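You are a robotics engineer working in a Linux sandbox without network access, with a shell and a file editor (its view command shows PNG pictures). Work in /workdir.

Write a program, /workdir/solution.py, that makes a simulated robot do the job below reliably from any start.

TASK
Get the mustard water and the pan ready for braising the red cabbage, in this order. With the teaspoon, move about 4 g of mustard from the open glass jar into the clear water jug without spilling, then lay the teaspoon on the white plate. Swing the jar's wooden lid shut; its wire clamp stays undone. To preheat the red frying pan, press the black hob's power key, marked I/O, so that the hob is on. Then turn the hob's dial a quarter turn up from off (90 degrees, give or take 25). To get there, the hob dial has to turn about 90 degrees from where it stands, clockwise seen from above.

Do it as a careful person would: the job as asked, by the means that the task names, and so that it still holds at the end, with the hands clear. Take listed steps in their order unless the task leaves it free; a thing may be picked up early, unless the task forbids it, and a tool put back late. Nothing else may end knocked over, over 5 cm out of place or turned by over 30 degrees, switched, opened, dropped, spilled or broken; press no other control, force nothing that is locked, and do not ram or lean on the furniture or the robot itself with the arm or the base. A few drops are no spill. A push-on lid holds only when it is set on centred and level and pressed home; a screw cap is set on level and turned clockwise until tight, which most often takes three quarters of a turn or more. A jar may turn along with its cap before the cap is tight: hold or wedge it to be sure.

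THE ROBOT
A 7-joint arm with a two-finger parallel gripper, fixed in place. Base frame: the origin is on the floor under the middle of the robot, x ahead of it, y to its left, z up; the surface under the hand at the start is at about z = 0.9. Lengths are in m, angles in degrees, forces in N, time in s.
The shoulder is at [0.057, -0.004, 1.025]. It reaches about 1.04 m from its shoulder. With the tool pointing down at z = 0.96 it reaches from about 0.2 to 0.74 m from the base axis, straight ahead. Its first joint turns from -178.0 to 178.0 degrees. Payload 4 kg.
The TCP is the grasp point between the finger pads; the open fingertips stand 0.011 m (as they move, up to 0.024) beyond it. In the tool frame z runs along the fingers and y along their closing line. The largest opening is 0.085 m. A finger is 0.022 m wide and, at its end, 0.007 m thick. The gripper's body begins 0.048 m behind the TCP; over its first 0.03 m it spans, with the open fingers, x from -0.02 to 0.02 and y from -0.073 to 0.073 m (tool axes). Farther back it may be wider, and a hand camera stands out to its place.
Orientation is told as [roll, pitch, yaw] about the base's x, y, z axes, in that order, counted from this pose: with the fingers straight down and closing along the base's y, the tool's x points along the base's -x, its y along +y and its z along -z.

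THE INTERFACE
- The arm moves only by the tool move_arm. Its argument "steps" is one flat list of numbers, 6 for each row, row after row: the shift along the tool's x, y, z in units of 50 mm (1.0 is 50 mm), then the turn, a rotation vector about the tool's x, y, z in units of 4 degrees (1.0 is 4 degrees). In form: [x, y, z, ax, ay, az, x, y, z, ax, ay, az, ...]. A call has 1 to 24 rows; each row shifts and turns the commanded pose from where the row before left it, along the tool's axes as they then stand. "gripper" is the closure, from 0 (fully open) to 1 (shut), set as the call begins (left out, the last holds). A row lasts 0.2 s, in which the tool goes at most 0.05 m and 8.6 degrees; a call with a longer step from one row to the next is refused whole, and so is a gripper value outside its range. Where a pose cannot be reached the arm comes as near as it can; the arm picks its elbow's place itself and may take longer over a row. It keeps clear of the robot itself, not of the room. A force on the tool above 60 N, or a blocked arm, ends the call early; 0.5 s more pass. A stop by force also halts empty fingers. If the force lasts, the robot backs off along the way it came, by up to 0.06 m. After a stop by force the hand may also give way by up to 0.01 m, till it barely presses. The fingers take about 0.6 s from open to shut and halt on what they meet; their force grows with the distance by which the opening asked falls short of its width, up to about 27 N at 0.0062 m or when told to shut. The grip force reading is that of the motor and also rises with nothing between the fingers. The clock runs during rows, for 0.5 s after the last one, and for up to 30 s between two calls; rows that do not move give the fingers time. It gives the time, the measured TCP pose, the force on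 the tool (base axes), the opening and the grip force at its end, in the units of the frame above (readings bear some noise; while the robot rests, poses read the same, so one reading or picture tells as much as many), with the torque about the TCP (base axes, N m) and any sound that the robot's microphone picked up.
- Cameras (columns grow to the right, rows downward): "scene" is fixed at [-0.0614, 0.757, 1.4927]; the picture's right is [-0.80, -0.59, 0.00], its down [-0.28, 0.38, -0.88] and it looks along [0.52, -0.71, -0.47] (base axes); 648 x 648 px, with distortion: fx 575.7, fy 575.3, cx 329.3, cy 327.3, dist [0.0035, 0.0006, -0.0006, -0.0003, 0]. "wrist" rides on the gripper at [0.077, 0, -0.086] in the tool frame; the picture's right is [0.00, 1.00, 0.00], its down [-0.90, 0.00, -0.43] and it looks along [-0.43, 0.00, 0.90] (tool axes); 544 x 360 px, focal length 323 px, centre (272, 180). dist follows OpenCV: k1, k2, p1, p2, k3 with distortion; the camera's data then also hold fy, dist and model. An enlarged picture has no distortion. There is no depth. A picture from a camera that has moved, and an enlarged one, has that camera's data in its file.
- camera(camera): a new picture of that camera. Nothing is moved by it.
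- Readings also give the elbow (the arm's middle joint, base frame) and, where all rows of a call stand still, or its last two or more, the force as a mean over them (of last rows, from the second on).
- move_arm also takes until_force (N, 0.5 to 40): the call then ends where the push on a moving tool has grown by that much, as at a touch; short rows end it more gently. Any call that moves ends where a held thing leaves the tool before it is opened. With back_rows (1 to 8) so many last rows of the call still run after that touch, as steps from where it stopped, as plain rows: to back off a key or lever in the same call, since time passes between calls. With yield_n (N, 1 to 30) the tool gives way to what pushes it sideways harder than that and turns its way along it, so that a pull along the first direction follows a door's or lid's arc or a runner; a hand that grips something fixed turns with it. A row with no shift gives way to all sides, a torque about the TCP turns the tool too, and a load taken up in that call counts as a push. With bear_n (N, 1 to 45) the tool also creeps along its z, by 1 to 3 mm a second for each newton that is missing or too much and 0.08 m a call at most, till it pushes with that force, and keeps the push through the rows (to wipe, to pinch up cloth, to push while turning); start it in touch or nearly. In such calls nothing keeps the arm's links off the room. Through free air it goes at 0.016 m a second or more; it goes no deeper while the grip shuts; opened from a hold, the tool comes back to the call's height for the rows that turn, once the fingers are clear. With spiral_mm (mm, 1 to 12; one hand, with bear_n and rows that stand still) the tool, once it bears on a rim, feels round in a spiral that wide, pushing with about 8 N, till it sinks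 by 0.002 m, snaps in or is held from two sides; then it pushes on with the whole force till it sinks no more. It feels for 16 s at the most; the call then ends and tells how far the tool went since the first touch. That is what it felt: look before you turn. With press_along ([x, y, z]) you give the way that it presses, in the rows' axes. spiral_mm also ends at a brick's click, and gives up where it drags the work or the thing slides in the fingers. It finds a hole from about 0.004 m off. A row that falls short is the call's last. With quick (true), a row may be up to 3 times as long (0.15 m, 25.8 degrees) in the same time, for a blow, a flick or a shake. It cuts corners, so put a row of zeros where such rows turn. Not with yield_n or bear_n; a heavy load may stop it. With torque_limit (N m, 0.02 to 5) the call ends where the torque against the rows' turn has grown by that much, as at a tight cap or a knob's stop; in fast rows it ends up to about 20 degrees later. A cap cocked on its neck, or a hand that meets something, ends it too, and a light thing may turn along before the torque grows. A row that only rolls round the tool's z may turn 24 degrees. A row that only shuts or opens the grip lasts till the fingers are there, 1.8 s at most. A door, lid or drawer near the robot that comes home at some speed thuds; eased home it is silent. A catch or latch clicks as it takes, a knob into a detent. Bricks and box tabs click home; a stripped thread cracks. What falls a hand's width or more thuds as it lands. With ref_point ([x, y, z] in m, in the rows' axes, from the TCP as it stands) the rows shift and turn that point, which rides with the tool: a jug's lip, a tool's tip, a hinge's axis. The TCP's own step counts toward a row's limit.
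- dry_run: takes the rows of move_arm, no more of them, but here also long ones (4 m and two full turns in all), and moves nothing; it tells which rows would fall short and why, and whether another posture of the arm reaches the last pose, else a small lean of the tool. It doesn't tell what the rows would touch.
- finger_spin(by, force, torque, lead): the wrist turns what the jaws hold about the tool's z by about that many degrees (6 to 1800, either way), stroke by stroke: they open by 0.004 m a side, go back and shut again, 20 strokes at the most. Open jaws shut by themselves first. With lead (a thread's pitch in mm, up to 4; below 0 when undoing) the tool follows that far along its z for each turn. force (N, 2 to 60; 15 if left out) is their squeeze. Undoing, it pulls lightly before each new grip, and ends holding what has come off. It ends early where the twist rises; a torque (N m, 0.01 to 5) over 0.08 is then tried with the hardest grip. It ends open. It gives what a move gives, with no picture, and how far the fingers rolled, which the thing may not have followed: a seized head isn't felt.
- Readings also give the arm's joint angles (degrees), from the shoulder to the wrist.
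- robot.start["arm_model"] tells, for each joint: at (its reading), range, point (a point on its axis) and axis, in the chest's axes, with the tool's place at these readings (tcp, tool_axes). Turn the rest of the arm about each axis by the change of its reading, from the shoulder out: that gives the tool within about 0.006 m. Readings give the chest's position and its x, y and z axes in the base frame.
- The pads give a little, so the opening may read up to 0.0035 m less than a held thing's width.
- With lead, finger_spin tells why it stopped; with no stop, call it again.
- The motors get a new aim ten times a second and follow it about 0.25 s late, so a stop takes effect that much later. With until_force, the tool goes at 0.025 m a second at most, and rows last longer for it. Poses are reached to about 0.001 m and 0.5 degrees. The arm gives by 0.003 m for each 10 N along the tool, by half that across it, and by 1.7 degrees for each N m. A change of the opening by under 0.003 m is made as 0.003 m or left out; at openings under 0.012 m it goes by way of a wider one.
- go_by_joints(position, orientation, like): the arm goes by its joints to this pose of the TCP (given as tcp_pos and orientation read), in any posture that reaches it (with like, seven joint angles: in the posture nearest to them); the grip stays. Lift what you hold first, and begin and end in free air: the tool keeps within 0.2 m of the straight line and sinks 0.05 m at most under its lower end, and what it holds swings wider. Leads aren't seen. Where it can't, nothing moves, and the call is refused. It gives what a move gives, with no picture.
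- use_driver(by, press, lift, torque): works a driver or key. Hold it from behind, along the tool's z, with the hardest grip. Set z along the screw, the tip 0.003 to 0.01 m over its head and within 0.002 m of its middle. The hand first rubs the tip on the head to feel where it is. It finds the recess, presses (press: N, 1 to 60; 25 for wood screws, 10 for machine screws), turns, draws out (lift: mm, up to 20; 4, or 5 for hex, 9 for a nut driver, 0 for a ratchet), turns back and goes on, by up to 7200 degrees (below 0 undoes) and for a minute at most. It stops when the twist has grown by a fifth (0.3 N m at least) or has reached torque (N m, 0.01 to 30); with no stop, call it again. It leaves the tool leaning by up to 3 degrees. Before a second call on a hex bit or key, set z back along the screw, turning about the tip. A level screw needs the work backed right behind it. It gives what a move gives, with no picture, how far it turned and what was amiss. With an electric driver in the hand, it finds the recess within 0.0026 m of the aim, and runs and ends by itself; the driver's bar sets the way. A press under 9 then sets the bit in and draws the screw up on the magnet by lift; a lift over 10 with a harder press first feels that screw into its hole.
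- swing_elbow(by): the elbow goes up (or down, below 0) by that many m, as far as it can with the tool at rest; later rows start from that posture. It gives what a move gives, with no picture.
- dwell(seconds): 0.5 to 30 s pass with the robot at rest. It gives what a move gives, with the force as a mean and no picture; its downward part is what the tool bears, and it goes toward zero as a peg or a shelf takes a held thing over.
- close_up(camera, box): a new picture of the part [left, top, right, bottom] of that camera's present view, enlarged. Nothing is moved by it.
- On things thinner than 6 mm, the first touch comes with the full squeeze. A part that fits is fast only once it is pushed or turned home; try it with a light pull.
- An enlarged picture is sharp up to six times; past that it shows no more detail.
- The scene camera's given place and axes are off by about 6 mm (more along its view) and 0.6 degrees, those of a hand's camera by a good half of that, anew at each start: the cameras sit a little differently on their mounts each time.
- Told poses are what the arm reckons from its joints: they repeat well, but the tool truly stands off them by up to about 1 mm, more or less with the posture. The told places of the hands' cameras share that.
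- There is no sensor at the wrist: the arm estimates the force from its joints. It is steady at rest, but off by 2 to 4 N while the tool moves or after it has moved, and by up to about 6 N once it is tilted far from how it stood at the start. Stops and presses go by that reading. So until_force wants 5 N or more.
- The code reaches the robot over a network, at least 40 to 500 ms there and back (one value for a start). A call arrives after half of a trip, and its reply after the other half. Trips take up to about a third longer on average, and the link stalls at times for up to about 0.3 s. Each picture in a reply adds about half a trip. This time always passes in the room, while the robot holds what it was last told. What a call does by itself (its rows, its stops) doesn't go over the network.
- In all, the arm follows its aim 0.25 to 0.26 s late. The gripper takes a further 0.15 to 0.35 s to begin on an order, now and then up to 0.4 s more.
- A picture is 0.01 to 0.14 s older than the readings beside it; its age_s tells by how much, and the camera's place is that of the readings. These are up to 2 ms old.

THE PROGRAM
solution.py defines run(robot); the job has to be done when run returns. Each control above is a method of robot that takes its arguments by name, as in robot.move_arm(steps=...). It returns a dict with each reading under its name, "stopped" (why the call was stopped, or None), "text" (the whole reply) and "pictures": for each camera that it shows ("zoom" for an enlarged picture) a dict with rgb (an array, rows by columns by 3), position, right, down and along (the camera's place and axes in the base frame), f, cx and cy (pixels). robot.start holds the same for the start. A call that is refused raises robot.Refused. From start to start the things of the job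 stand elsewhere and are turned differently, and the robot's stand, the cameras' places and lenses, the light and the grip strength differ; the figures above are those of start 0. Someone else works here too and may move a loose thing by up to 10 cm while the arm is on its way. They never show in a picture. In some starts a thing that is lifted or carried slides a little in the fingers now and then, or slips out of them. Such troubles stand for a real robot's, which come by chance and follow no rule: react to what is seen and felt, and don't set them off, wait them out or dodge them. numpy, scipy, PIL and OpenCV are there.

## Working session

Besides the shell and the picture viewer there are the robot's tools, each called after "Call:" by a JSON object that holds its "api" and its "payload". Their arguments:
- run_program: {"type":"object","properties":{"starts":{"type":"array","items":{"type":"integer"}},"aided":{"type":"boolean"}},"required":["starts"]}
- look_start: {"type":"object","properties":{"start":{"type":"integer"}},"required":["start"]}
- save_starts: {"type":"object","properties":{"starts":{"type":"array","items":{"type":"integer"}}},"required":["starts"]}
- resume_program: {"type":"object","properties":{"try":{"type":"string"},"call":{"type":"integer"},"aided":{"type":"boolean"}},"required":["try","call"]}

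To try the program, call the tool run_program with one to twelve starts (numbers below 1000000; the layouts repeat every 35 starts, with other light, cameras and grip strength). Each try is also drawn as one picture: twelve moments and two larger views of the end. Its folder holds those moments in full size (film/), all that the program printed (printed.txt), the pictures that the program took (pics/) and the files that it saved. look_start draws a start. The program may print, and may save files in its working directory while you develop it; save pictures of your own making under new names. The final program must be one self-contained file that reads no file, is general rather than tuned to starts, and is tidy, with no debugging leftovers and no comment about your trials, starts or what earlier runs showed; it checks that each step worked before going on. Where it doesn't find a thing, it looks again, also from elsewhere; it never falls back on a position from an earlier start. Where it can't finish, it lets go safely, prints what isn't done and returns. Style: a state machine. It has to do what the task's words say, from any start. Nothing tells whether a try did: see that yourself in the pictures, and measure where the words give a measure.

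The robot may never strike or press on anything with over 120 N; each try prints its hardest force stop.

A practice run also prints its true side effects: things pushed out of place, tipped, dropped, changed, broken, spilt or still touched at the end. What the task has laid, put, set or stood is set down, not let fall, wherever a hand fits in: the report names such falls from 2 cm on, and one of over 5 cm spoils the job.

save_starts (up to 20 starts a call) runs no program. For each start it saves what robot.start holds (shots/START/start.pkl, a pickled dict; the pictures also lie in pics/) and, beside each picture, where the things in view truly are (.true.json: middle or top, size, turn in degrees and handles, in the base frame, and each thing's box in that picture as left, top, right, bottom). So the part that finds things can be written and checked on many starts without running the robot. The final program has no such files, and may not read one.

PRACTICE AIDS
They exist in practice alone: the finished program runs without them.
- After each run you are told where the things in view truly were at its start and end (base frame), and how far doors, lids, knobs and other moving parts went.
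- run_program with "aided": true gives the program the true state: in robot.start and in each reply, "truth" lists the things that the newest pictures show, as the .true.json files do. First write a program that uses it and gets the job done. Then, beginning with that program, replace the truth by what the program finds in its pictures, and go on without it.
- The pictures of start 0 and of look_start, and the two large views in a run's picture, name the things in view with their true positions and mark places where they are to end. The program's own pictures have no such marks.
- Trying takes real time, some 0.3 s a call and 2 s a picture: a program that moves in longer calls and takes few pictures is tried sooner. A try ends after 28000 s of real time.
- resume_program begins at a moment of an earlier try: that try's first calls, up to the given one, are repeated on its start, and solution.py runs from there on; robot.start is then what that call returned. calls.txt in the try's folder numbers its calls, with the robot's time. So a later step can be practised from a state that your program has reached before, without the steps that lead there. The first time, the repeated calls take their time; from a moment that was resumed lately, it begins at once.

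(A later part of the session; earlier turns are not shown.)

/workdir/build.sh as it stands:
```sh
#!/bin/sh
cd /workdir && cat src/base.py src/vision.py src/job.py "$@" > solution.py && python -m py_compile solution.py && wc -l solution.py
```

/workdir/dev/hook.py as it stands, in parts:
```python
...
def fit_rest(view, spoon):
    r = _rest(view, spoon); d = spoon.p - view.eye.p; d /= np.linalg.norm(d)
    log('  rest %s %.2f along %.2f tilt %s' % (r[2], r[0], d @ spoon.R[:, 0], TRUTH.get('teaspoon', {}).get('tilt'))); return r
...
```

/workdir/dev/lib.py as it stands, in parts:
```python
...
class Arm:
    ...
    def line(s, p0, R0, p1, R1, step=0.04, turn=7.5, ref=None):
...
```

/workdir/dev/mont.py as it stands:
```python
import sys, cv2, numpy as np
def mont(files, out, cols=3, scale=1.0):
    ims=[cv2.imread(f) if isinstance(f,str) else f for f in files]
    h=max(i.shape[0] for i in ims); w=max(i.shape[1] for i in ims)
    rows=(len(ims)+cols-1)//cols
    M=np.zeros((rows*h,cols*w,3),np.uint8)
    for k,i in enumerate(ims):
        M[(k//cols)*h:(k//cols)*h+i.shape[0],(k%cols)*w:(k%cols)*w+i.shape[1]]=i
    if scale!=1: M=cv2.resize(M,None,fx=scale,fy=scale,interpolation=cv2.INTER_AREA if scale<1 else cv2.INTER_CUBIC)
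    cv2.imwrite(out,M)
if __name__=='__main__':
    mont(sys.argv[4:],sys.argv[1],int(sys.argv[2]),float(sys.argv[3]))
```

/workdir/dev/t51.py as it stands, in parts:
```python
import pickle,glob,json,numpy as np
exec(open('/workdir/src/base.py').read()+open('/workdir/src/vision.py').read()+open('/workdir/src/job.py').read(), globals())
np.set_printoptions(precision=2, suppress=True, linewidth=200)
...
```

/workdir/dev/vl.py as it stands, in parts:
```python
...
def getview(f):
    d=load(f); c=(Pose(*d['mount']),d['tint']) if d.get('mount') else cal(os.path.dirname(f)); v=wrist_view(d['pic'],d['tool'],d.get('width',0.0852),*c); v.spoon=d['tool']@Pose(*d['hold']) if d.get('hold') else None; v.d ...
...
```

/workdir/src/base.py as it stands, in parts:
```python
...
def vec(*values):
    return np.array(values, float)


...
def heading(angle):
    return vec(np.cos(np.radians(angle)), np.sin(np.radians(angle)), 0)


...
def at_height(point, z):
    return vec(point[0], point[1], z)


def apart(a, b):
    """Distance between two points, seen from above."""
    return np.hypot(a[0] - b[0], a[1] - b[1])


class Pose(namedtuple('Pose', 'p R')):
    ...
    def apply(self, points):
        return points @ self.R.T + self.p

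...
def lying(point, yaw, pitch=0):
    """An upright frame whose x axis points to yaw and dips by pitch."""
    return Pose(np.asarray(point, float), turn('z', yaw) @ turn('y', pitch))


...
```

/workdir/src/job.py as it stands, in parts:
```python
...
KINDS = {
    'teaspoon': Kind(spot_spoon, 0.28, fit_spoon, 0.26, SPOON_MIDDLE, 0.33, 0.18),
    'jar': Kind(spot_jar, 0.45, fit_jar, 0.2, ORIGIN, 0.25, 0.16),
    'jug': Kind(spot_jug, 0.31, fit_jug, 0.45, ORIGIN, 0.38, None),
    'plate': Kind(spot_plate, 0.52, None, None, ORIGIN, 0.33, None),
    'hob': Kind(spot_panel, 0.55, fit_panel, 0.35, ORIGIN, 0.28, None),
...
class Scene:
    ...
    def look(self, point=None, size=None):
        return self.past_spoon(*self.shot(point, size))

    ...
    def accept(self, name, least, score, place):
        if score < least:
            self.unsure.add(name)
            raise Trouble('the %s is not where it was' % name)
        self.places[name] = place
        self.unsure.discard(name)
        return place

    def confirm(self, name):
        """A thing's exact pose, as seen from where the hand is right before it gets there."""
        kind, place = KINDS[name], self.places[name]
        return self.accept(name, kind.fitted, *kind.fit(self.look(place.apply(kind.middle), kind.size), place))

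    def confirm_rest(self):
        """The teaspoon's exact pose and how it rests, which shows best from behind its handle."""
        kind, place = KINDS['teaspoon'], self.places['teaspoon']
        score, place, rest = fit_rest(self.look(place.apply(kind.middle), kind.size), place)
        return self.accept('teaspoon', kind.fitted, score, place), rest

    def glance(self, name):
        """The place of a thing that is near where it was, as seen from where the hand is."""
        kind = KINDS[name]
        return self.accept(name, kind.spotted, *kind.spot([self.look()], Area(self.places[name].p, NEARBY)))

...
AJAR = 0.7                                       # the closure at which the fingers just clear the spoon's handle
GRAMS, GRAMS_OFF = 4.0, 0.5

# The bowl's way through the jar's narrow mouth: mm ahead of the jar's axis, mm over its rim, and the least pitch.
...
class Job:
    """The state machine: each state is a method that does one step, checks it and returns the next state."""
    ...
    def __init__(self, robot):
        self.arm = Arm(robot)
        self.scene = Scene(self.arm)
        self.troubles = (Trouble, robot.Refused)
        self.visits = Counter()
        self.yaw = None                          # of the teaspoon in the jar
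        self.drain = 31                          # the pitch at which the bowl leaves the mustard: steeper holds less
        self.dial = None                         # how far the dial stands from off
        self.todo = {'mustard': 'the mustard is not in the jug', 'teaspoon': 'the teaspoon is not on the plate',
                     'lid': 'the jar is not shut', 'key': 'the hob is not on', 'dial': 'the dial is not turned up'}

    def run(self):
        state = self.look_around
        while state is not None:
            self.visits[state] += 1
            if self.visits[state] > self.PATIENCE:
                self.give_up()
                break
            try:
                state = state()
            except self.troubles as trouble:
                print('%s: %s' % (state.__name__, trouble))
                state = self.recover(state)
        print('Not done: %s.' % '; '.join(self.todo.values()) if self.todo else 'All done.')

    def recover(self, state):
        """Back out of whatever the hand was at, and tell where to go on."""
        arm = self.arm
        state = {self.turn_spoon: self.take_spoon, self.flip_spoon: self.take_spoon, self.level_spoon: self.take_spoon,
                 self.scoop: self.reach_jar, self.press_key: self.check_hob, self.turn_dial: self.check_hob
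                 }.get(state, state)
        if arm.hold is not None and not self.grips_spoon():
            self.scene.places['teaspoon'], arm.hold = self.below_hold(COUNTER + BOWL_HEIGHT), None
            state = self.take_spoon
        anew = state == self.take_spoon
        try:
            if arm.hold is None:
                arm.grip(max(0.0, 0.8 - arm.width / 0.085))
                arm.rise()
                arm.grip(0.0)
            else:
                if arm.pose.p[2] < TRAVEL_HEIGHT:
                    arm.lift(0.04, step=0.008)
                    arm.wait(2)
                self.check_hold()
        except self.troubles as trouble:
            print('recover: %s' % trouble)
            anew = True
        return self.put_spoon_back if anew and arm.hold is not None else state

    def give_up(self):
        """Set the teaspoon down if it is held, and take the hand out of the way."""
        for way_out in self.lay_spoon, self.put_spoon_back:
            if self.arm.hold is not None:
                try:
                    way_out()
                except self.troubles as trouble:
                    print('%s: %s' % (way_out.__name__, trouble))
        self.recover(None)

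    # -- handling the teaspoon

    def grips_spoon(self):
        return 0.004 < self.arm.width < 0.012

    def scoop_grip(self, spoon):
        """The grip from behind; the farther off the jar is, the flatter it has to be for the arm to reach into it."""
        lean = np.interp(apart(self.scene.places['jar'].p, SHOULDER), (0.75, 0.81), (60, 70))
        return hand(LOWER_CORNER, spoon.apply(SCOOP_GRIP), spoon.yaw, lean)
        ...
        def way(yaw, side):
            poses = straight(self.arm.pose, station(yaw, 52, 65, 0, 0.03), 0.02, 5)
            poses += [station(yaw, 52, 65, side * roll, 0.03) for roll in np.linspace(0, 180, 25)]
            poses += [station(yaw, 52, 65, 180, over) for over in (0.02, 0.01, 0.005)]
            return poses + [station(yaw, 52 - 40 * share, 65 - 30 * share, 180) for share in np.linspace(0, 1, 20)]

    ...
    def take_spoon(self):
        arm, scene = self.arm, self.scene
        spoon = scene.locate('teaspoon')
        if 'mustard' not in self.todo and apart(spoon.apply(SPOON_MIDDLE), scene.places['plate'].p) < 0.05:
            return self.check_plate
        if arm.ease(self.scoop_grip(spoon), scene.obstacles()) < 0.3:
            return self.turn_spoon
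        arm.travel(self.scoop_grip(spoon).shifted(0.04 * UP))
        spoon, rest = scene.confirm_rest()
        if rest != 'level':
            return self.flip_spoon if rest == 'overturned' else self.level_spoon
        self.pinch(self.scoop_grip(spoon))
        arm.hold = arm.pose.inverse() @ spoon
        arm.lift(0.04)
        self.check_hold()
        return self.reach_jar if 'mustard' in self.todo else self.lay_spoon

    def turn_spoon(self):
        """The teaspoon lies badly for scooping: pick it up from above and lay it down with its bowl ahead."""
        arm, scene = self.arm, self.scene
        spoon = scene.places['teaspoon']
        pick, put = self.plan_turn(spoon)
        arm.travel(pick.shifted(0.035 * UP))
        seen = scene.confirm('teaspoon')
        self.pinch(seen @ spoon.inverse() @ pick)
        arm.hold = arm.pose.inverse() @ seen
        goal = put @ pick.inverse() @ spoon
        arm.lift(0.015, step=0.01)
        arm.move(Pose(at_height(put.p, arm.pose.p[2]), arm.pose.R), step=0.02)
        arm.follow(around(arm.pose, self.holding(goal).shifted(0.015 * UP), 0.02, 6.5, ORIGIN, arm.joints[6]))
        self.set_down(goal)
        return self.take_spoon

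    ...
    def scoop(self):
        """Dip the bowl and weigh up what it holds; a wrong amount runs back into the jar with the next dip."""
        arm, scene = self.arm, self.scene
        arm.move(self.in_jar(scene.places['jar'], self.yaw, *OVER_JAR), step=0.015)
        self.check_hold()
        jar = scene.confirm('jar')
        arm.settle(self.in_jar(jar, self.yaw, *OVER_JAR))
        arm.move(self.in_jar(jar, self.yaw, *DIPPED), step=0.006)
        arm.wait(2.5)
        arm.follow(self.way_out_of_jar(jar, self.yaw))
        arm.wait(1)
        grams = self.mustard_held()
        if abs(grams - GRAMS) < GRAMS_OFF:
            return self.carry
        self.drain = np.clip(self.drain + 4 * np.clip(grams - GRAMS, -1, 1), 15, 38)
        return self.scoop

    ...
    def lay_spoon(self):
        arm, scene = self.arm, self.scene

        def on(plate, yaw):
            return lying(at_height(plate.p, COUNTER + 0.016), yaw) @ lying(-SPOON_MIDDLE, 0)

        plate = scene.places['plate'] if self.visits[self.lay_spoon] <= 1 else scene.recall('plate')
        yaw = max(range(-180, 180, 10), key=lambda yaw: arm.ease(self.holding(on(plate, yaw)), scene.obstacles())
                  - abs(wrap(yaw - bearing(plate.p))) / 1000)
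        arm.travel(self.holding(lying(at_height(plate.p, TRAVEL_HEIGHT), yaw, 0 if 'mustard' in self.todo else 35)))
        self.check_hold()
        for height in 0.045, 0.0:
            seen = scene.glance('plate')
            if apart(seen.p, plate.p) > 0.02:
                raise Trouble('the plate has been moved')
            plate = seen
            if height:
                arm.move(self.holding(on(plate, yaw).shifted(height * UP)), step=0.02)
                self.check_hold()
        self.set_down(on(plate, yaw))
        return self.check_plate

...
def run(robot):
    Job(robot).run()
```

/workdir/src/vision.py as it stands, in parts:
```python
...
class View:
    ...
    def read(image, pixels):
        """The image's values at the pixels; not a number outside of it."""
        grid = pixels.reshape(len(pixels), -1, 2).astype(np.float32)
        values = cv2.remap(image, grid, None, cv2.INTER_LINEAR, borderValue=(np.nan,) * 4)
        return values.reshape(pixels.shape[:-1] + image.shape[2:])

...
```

```bash
cd /workdir/dev && cat > t60.py <<'EOF'
from vl import *
rng=np.random.default_rng(1)
fs=[f for f in sorted(glob.glob('/workdir/runs/027*/[0-9][0-9]_t*_spoon.pkl'))]
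res=[]
for f in fs:
    v=getview(f)
    if v.spoon is not None or 'teaspoon' not in v.d['fresh'] or v.d['tool'].p[2]>1.0: continue
    t=v.T['teaspoon']; c=vec(*t['centre'])
    sp=lying(at_height(c+0.0475*heading(t['yaw']),0.9096),t['yaw'])
    s0=fit_rest(v,sp)[0]; line=[]
    for dx,dy in [(-0.06,0.003),(-0.035,-0.004),(-0.02,0.01),(0.02,0.0),(0.04,0.005),(0.07,-0.002),(0,0.02),(0.03,0.03)]:
        s,P,rest=fit_rest(v,sp@lying(vec(dx,dy,0),0)); e=np.linalg.norm(P.p-sp.p)*1000
        line.append('%.2f/%3.0f%s'%(s,e,rest[0])); res.append((s,e))
    print('%-28s'%f[18:-4],'%.2f'%s0,' '.join(line),flush=True)
res=np.array(res); bad=res[res[:,1]>8]; print('false max',np.sort(bad[:,0])[-12:])
EOF
python t60.py
```

```text
start10/12_turn_spoon        0.55 0.55/  0l 0.55/  0l 0.55/  0l 0.54/  0l 0.55/  0l 0.36/  2o 0.55/  0l 0.55/  0l
start10/16_turn_spoon        0.50 0.17/ 39r 0.43/  1l 0.50/  1r 0.50/  1r 0.50/  1r 0.50/  1r 0.50/  1r 0.24/ 18r
start10/19_take_spoon        0.41 0.13/ 33r 0.15/ 29o 0.41/  1l 0.41/  1l 0.28/ 10o 0.15/ 41o 0.41/  1l 0.28/ 10o
start12/12_turn_spoon        0.60 0.12/ 47r 0.60/  0l 0.60/  0l 0.60/  0l 0.59/  0l 0.42/  2o 0.60/  0l 0.60/  0l
start12/15_take_spoon        0.56 0.15/ 35r 0.56/  1l 0.56/  1l 0.56/  1l 0.27/ 14o 0.56/  1l 0.39/  2r 0.56/  1l
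start15/12_turn_spoon        0.50 0.41/  3o 0.50/  1l 0.50/  1l 0.50/  1l 0.28/ 11o 0.39/  6r 0.50/  1l 0.50/  1l
start15/15_take_spoon        0.51 0.14/ 36r 0.51/  1l 0.51/  1l 0.51/  1l 0.33/  1r 0.18/ 66o 0.11/ 29o 0.51/  1l
start16/12_turn_spoon        0.60 0.60/  0l 0.60/  0l 0.60/  0l 0.60/  0l 0.60/  0l 0.60/  0l 0.42/  2r 0.30/ 50o
start16/15_take_spoon        0.55 0.55/  1l 0.23/ 24o 0.55/  1l 0.55/  1l 0.31/  4r 0.55/  1l 0.05/ 19o 0.55/  1l
start17/12_turn_spoon        0.53 0.16/ 44r 0.53/  1l 0.53/  1l 0.53/  1l 0.53/  1l 0.53/  1l 0.53/  1l 0.48/  2r
start17/15_take_spoon        0.40 0.12/ 32o 0.12/ 32o 0.40/  0l 0.40/  0l 0.15/ 39o 0.14/ 65o 0.40/  0l 0.19/ 15l
start18/12_turn_spoon        0.64 0.15/ 40l 0.37/  2r 0.64/  1l 0.64/  1l 0.62/  0l 0.64/  1l 0.64/  1l 0.64/  1l
start18/15_take_spoon        0.46 0.46/  2l 0.46/  2l 0.46/  2l 0.46/  2l 0.21/ 11r 0.33/  7r 0.33/ 10r 0.46/  2l
start19/12_turn_spoon        0.55 0.56/  0l 0.56/  0l 0.56/  0l 0.55/  0l 0.55/  0l 0.40/  5r 0.56/  0l 0.36/  3r
start19/15_take_spoon        0.52 0.52/  2l 0.18/ 25r 0.52/  2l 0.52/  2l 0.24/ 25o 0.52/  2l 0.52/  2l 0.52/  2l
start19/20_turn_spoon        0.46 0.17/ 37r 0.46/  2r 0.46/  2r 0.46/  2r 0.46/  2r 0.46/  2r 0.46/  2r 0.19/ 22r
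start19/23_take_spoon        0.53 0.14/ 23r 0.19/ 20o 0.53/  1l 0.36/  3r 0.27/ 14o 0.31/ 16r 0.53/  1l 0.53/  1l
start3/12_turn_spoon         0.59 0.59/  1l 0.59/  1l 0.59/  1l 0.59/  1l 0.59/  1l 0.38/  5r 0.59/  1l 0.26/ 16o
start3/15_take_spoon         0.50 0.35/  9o 0.50/  1l 0.50/  1l 0.50/  1l 0.23/ 10r 0.22/  2r 0.32/  2r 0.32/  2r
start7/12_turn_spoon         0.45 0.10/ 30o 0.15/  7r 0.45/  6l 0.45/  6l 0.23/ 28r 0.20/ 42o 0.26/ 35r 0.30/ 66o
start7/15_take_spoon         0.49 0.35/ 10o 0.32/  8r 0.49/  1l 0.49/  1l 0.22/ 27o 0.13/ 86o 0.49/  1l 0.39/  3o
start8/12_turn_spoon         0.60 0.60/  1l 0.59/  1l 0.60/  1l 0.59/  1l 0.59/  1l 0.60/  1l 0.59/  1l 0.37/  9r
start8/15_take_spoon         0.54 0.40/ 10o 0.40/ 10o 0.54/  1l 0.54/  1l 0.38/  3o 0.19/ 22r 0.35/  3o 0.54/  1l
start8/20_turn_spoon         0.51 0.51/  0l 0.51/  0l 0.51/  0l 0.51/  0l 0.51/  0l 0.51/  0l 0.51/  0l 0.51/  0l
start8/23_take_spoon         0.53 0.15/ 35r 0.22/ 24o 0.53/  1l 0.53/  1l 0.33/  6o 0.53/  1l 0.44/  9o 0.53/  1l
start8/26_take_spoon         0.54 0.33/  7o 0.42/  8o 0.54/  1l 0.54/  1l 0.23/ 13l 0.19/ 23r 0.29/  3r 0.54/  1l
start9/12_turn_spoon         0.57 0.57/  1l 0.57/  1l 0.57/  1l 0.57/  1l 0.57/  1l 0.57/  1l 0.57/  1l 0.42/  3r
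start9/15_take_spoon         0.39 0.10/ 44r 0.14/ 30o 0.39/  1l 0.39/  1l 0.39/  1l 0.14/ 45r 0.39/  1l 0.15/ 24r
false max [0.28 0.3  0.3  0.31 0.33 0.35 0.35 0.37 0.4  0.4  0.42 0.44]
```

```bash
cd /workdir && python - <<'EOF'
j=open('src/job.py').read()
old=j[j.index("    def confirm_rest"):j.index("    def glance")]
new='''    def confirm_spoon(self):
        """The teaspoon's exact pose and how it rests. Far from its last place, a fit may have slid along the handle."""
        kind, place = KINDS['teaspoon'], self.places['teaspoon']
        score, seen, rest = fit_rest(self.look(place.apply(kind.middle), kind.size), place)
        return self.accept('teaspoon', kind.fitted, score if apart(seen.p, place.p) < 0.008 else 0, seen), rest

'''
j=j.replace(old,new).replace("scene.confirm_rest()","scene.confirm_spoon()")
j=j.replace("        seen = scene.confirm('teaspoon')\n","        seen, _ = scene.confirm_spoon()\n")
old=j[j.index("        state = {self.turn_spoon"):j.index("        if arm.hold is not None and not self.grips_spoon():")]
j=j.replace(old,'''        state = self.fall_back.get(state, state)
''')
j=j.replace('''        self.visits = Counter()
''','''        self.visits = Counter()
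        self.fall_back = {self.turn_spoon: self.take_spoon, self.flip_spoon: self.take_spoon,
                          self.level_spoon: self.take_spoon, self.scoop: self.reach_jar,
                          self.press_key: self.check_hob, self.turn_dial: self.check_hob}
''')
open('src/job.py','w').write(j)
EOF
cat dev/x_fault.py; awk 'length>120{print FILENAME": "FNR}' src/*.py
```

```text
RNG = np.random.default_rng()
def corrupt(state, name):
    f = getattr(Job, state)
    @functools.wraps(f)
    def g(s):
        if (state, name) not in DEV:
            DEV[state, name] = 1; a = RNG.uniform(0, 360); s.scene.places[name] = s.scene.places[name].shifted(0.1 * heading(a)); log('MOVED-FAKE', name, 'by %.0f' % a); log('MOVED', name, 'fake %.0f' % a)
        return f(s)
    setattr(Job, state, g)
for _s, _n in ('reach_jar', 'jar'), ('carry', 'jug'), ('lay_spoon', 'plate'), ('press_key', 'hob'), ('turn_dial', 'hob'), ('take_spoon', 'teaspoon'), ('shut_lid', 'jar'): corrupt(_s, _n)
```

```bash
cd /workdir && sed -i "s/('take_spoon', 'teaspoon'), /('take_spoon', 'teaspoon'), ('turn_spoon', 'teaspoon'), /" dev/x_fault.py && ./build.sh dev/hook.py dev/x_fault.py
```

```text
1549 solution.py
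```

Call:
{"api": "run_program", "payload": {"starts": [37,44], "aided": true}}

```text
start 37: the program ran to its end; ended at 360 s after 210 calls; force stops 0; side effects: none; picture: runs/028_start37/film.png
truly, at the start (base frame, m): teaspoon middle [0.296, 0.474, 0.907], turned -48.0 degrees; clip-top mustard jar middle [0.65, 0.351, 0.957], turned -76.0 degrees; water jug middle [0.316, 0.108, 0.972], turned -161.0 degrees; side plate middle [0.348, -0.113, 0.91], turned -91.0 degrees; wooden jar lid middle [0.67, 0.272, 1.022], turned to 125.0 degrees (shut 0.0, open 125.0); hob power key middle [0.587, -0.145, 0.952], slid to -0.0 (shut 0.0, open 0.002); hob dial middle [0.587, -0.335, 0.965], turned to 0.0 degrees (shut 0.0, open 235.0); silicone turner middle [0.647, -0.015, 0.908], turned 180.0 degrees
truly, at the end (base frame, m): teaspoon middle [0.346, -0.113, 0.913], turned 70.0 degrees; clip-top mustard jar middle [0.65, 0.351, 0.957], turned -75.0 degrees; water jug middle [0.316, 0.108, 0.972], turned -161.0 degrees; side plate middle [0.348, -0.113, 0.91], turned -91.0 degrees; wooden jar lid middle [0.65, 0.35, 1.021], turned to -0.0 degrees (shut 0.0, open 125.0); hob power key middle [0.587, -0.145, 0.952], slid to -0.0 (shut 0.0, open 0.002); hob dial middle [0.587, -0.335, 0.965], turned to 90.2 degrees (shut 0.0, open 235.0); red frying pan middle [0.746, -0.339, 0.995], turned -108.0 degrees; glass hob middle [0.735, -0.25, 0.926], turned -90.0 degrees; silicone turner middle [0.647, -0.015, 0.908], turned 180.0 degrees
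truly, parts that move: wooden jar lid turns from 0 (shut) to 125 (open) degrees: 125 at the start, -0 to 125 on the way, -0 at the end; hob power key slides from 0 (shut) to 2 (open) mm: -0 at the start, -0 to 1 on the way, -0 at the end; hob dial turns from 0 (shut) to 235 (open) degrees: 0 at the start, 0 to 90.2 on the way, 90.2 at the end; wire clamp lever turns from 0 (shut) to 155 (open) degrees: 155 at the start, 153.6 to 155 on the way, 153.6 at the end; wire clamp loop turns from 0 (shut) to 235 (open) degrees: 235 at the start, 235 to 235 on the way, 235 at the end; wire clamp bow slides from 0 (shut) to 9 (open) mm: -0 at the start, -0 to -0 on the way, -0 at the end
turn_spoon: the teaspoon is not where it was
reach_jar: the jar is not where it was
carry: the jug is not where it was
carry: the jug is not where it was
lay_spoon: the plate has been moved
press_key: the hob is not where it was
turn_dial: the hob is not where it was
All done.

start 44: the program ran to its end; ended at 304 s after 189 calls; force stops 0; side effects: none; picture: runs/028_start44/film.png
truly, at the start (base frame, m): teaspoon middle [0.406, 0.401, 0.907], turned 96.0 degrees; clip-top mustard jar middle [0.65, 0.351, 0.957], turned -76.0 degrees; water jug middle [0.366, 0.105, 0.972], turned -94.0 degrees; side plate middle [0.371, -0.192, 0.91], turned 174.0 degrees; wooden jar lid middle [0.67, 0.272, 1.022], turned to 125.0 degrees (shut 0.0, open 125.0); hob power key middle [0.587, -0.145, 0.952], slid to -0.0 (shut 0.0, open 0.002); hob dial middle [0.587, -0.335, 0.965], turned to 0.0 degrees (shut 0.0, open 235.0); silicone turner middle [0.647, -0.015, 0.908], turned 180.0 degrees
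truly, at the end (base frame, m): teaspoon middle [0.369, -0.191, 0.913], turned 60.0 degrees; clip-top mustard jar middle [0.65, 0.351, 0.957], turned -75.0 degrees; water jug middle [0.366, 0.105, 0.972], turned -94.0 degrees; side plate middle [0.371, -0.192, 0.91], turned 174.0 degrees; wooden jar lid middle [0.65, 0.35, 1.021], turned to -0.0 degrees (shut 0.0, open 125.0); hob power key middle [0.587, -0.145, 0.952], slid to -0.0 (shut 0.0, open 0.002); hob dial middle [0.587, -0.335, 0.965], turned to 90.0 degrees (shut 0.0, open 235.0); red frying pan middle [0.746, -0.339, 0.995], turned -108.0 degrees; glass hob middle [0.735, -0.25, 0.926], turned -90.0 degrees; silicone turner middle [0.647, -0.015, 0.908], turned 180.0 degrees
truly, parts that move: wooden jar lid turns from 0 (shut) to 125 (open) degrees: 125 at the start, -0 to 125 on the way, -0 at the end; hob power key slides from 0 (shut) to 2 (open) mm: -0 at the start, -0 to 1 on the way, -0 at the end; hob dial turns from 0 (shut) to 235 (open) degrees: 0 at the start, 0 to 90 on the way, 90 at the end; wire clamp lever turns from 0 (shut) to 155 (open) degrees: 155 at the start, 152.8 to 155 on the way, 152.8 at the end; wire clamp bow slides from 0 (shut) to 9 (open) mm: -0 at the start, -0 to -0 on the way, -0 at the end; wire clamp loop turns from 0 (shut) to 235 (open) degrees: 235 at the start, 235 to 235 on the way, 235 at the end
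turn_spoon: the teaspoon is not where it was
reach_jar: the jar is not where it was
carry: the jug is not where it was
lay_spoon: the plate has been moved
press_key: the hob is not where it was
turn_dial: the hob is not where it was
All done.
```

```bash
cd /workdir && python dev/summ.py 028
```

```text
028_start37 LTU!TUTR!RSC!C!CPY!YyJjhK!hKhD!hDh 3.6 0.0 d-6 d-6 d90 corner -64..-63 joints 11
    s:spoon 0.50/3 s:jar 0.09/4 s:jug 0.18/1 s:plate 0.70/2 s:panel 0.78/1 f:jug 0.27/74 f:jar -0.02/100 open 0.66/1 f:spoon 0.38/0 f:held 0.51/2 f:shut 0.63/1 f:panel 0.00/142
      MOVED teaspoon fake 289
      MOVED teaspoon fake 346
      TROUBLE turn_spoon Trouble('the teaspoon is not where it was')
      MOVED jar fake 22
      TROUBLE reach_jar Trouble('the jar is not where it was')
      MOVED jug fake 57
      TROUBLE carry Trouble('the jug is not where it was')
      TROUBLE carry Trouble('the jug is not where it was')
      MOVED plate fake 99
      REFUSED go_by_joints it found no way there; nothing moved
      TROUBLE lay_spoon Trouble('the plate has been moved')
      MOVED jar fake 272
      MOVED hob fake 4
      TROUBLE press_key Trouble('the hob is not where it was')
      MOVED hob fake 204
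      TROUBLE turn_dial Trouble('the hob is not where it was')
028_start44 LTU!TUTR!RSC!CPY!YyJjhK!hKhD!hDh 3.9 0.0 d-6 d-6 d90 corner -64..-62 joints 7
    s:spoon 0.36/6 s:jar 0.50/4 s:jug 0.45/3 s:plate 0.71/2 s:panel 0.75/2 f:jug 0.31/103 f:jar -0.03/106 open 0.59/1 f:spoon 0.43/1 f:held 0.52/2 f:shut 0.59/2 f:panel 0.00/117
      MOVED teaspoon fake 298
      MOVED teaspoon fake 139
      TROUBLE turn_spoon Trouble('the teaspoon is not where it was')
      MOVED jar fake 192
      TROUBLE reach_jar Trouble('the jar is not where it was')
      MOVED jug fake 173
      TROUBLE carry Trouble('the jug is not where it was')
      MOVED plate fake 242
      TROUBLE lay_spoon Trouble('the plate has been moved')
      MOVED jar fake 252
      MOVED hob fake 212
      TROUBLE press_key Trouble('the hob is not where it was')
      MOVED hob fake 15
      TROUBLE turn_dial Trouble('the hob is not where it was')
```

```bash
cd /workdir && python - <<'EOF'
j=open('src/job.py').read()
old=j[j.index("    def give_up"):j.index("    # -- handling the teaspoon")]
new='''    def give_up(self):
        """Set the teaspoon down if it is held, and take the hand out of the way."""
        for way_out in self.lay_spoon, self.put_spoon_back, self.put_spoon_back:
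            if self.arm.hold is not None:
                self.attempt(way_out)
        self.recover(None)

'''
j=j.replace(old,new)
old=j[j.index("    def run(self):"):j.index("    def recover")]
new='''    def run(self):
        state = self.look_around
        while state is not None and self.visits[state] < self.PATIENCE:
            state = self.attempt(state)
        if self.todo:
            self.give_up()
        print('Not done: %s.' % '; '.join(self.todo.values()) if self.todo else 'All done.')

    def attempt(self, state):
        self.visits[state] += 1
        try:
            return state()
        except self.troubles as trouble:
            print('%s: %s' % (state.__name__, trouble))
            return self.recover(state)

'''
j=j.replace(old,new)
j=j.replace("GRAMS, GRAMS_OFF = 4.0, 0.5\n","GRAMS = 4.0\n")
j=j.replace("        if abs(grams - GRAMS) < GRAMS_OFF:\n","        if abs(grams - GRAMS) < 0.4 + 0.07 * self.visits[self.scoop]:\n")
open('src/job.py','w').write(j)
EOF
grep -n "visits" src/job.py; ./build.sh dev/hook.py; python -m pyflakes solution.py 2>/dev/null | head
```

```text
195:        self.visits = Counter()
207:        while state is not None and self.visits[state] < self.PATIENCE:
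214:        self.visits[state] += 1
501:        if abs(grams - GRAMS) < 0.4 + 0.07 * self.visits[self.scoop]:
511:            arm.follow(self.way_to_jug(arm.pose, yaw, vec(-0.07, 0.08 * (-1) ** self.visits[self.carry], 0.07)))
537:        plate = scene.places['plate'] if self.visits[self.lay_spoon] <= 1 else scene.recall('plate')
1537 solution.py
```

```bash
cd /workdir && python - <<'EOF'
j=open('src/job.py').read()
old=j[j.index("    def give_up"):j.index("    # -- handling the teaspoon")]
new='''    def give_up(self):
        """Set the teaspoon down if it is held, and take the hand out of the way."""
        for _ in range(3):
            if self.arm.hold is not None:
                self.attempt(self.put_spoon_back)
        self.recover(None)

'''
j=j.replace(old,new)
j=j.replace("yaw, 0 if 'mustard' in self.todo else 35)))","yaw, 35)))")
open('src/job.py','w').write(j)
EOF
cat > dev/x_giveup.py <<'EOF'

_scoop = Job.scoop
@functools.wraps(_scoop)
def scoop(s):
    _scoop(s); s.visits[s.scoop] = 99; return s.scoop
Job.scoop = scoop
EOF
./build.sh dev/hook.py dev/x_giveup.py
```

```text
1543 solution.py
```

Call:
{"api": "run_program", "payload": {"starts": [47], "aided": true}}

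```text
start 47: the program ran to its end; ended at 152 s after 75 calls; force stops 0; side effects: spilled 4 ml or g; something was spilt; picture: runs/029_start47/film.png
truly, at the start (base frame, m): teaspoon middle [0.382, 0.126, 0.907], turned -43.0 degrees; clip-top mustard jar middle [0.65, 0.151, 0.957], turned -76.0 degrees; water jug middle [0.339, -0.099, 0.972], turned 9.0 degrees; side plate middle [0.389, -0.435, 0.91], turned -121.0 degrees; wooden jar lid middle [0.67, 0.072, 1.022], turned to 125.0 degrees (shut 0.0, open 125.0); hob power key middle [0.587, -0.345, 0.952], slid to -0.0 (shut 0.0, open 0.002); hob dial middle [0.587, -0.535, 0.965], turned to 0.0 degrees (shut 0.0, open 235.0)
truly, at the end (base frame, m): teaspoon middle [0.415, 0.127, 0.907], turned -70.0 degrees; clip-top mustard jar middle [0.65, 0.151, 0.957], turned -76.0 degrees; water jug middle [0.339, -0.099, 0.972], turned 9.0 degrees; side plate middle [0.389, -0.435, 0.91], turned -121.0 degrees; wooden jar lid middle [0.67, 0.072, 1.021], turned to 125.0 degrees (shut 0.0, open 125.0); hob power key middle [0.587, -0.345, 0.952], slid to -0.0 (shut 0.0, open 0.002); hob dial middle [0.587, -0.535, 0.965], turned to 0.0 degrees (shut 0.0, open 235.0); wire clamp lever middle [0.637, 0.201, 1.017], turned to 153.8 degrees (shut 0.0, open 155.0); wire clamp loop middle [0.634, 0.213, 1.006], turned to 235.0 degrees (shut 0.0, open 235.0); wire clamp bow middle [0.63, 0.227, 1.007], slid to -0.0 (shut 0.0, open 0.009); heap of mustard middle [0.595, 0.093, 0.927]; little mustard dish middle [0.595, 0.093, 0.918], turned -94.0 degrees; frankfurter sausage middle [0.65, 0.047, 0.927]; hot dog bun middle [0.656, 0.04, 0.931]; burlap cloth middle [0.664, 0.129,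 0.901], its own corners [[0.467, 0.236, 0.901], [0.617, -0.091, 0.901], [0.862, 0.022, 0.901], [0.715, 0.35, 0.901]], 100% lying open
truly, parts that move: wooden jar lid turns from 0 (shut) to 125 (open) degrees: 125 at the start, 125 to 125 on the way, 125 at the end; hob power key slides from 0 (shut) to 2 (open) mm: -0 at the start, -0 to -0 on the way, -0 at the end; hob dial turns from 0 (shut) to 235 (open) degrees: 0 at the start, 0 to 0 on the way, 0 at the end; wire clamp lever turns from 0 (shut) to 155 (open) degrees: 155 at the start, 153.8 to 155 on the way, 153.8 at the end; wire clamp loop turns from 0 (shut) to 235 (open) degrees: 235 at the start, 235 to 235 on the way, 235 at the end; wire clamp bow slides from 0 (shut) to 9 (open) mm: -0 at the start, -0 to -0 on the way, -0 at the end
Not done: the mustard is not in the jug; the teaspoon is not on the plate; the jar is not shut; the hob is not on; the dial is not turned up.
```

```bash
cd /workdir && python dev/summ.py 029; awk '/STATE give_up/,/END/' runs/029*/log.txt | cut -c1-160
```

```text
029_start47 LTUTRSXB! 4.0 corner -63..-57 joints 2
    s:spoon 0.50/1 s:jar 0.68/2 s:jug 0.43/2 s:plate 0.90/1 s:panel 0.86/1 f:jug 0.92/2 f:jar 0.53/1 open 0.71/1 f:spoon 0.44/1 f:held 0.49/1
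STATE give_up t 117.0
STATE put_spoon_back t 117.0
    move t 118.8 [0.5904, 0.109, 1.1258] q [-4, 6, 5, 118, -90, 39, 113] w 0.0069 F [-1.1, -0.3, -1.1]  
    move t 120.4 [0.5897, 0.1092, 1.2348] q [-3, 0, 6, 103, -65, 43, 81] w 0.0069 F [-0.8, -0.2, -0.8]  
    go_b t 134.3 [0.4074, 0.148, 1.2356] q [64, 15, 0, 88, 59, 109, -154] w 0.0069 F [-0.7, 0.1, -1.7]  
    move t 137.1 [0.4072, 0.1471, 1.0044] q [56, 37, -2, 96, 45, 96, -145] w 0.0069 F [-1.0, 0.7, -0.9]  
    move t 138.1 [0.4068, 0.1486, 1.0045] q [56, 37, -2, 96, 45, 96, -145] w 0.0069 F [-0.6, 0.6, -0.7]  
    move t 143.2 [0.4072, 0.1483, 0.9239] q [57, 45, -1, 99, 45, 88, -153] w 0.0069 F [-0.2, 0.8, 2.1] stopped in row 22: the force on the tool changed by as mu
    move t 144.1 [0.4073, 0.1481, 0.9245] q [57, 45, -1, 99, 45, 88, -153] w 0.0069 F [0.0, 0.5, 0.9]  
    move t 146.1 [0.4073, 0.1481, 0.9246] q [57, 45, -1, 99, 45, 88, -153] w 0.026 F [-0.1, 0.5, 1.0]  
    move t 147.5 [0.4072, 0.1479, 0.9549] q [57, 42, 0, 98, 45, 90, -150] w 0.026 F [0.2, 1.2, 0.2]  
    move t 149.3 [0.4073, 0.1484, 1.11] q [58, 28, 0, 88, 47, 106, -132] w 0.0853 F [0.4, 1.0, -0.2]  
STATE recover t 149.3
    move t 150.8 [0.4073, 0.1484, 1.1096] q [58, 28, 0, 88, 47, 106, -133] w 0.0853 F [0.1, 1.0, -0.4]  
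    move t 152.4 [0.4073, 0.1484, 1.1096] q [58, 28, 0, 88, 47, 106, -133] w 0.0853 F [0.1, 1.0, -0.3]  
END 152.4 cpu 15.839345847
```

```bash
cd /workdir && ./build.sh dev/hook.py
```

```text
1537 solution.py
```

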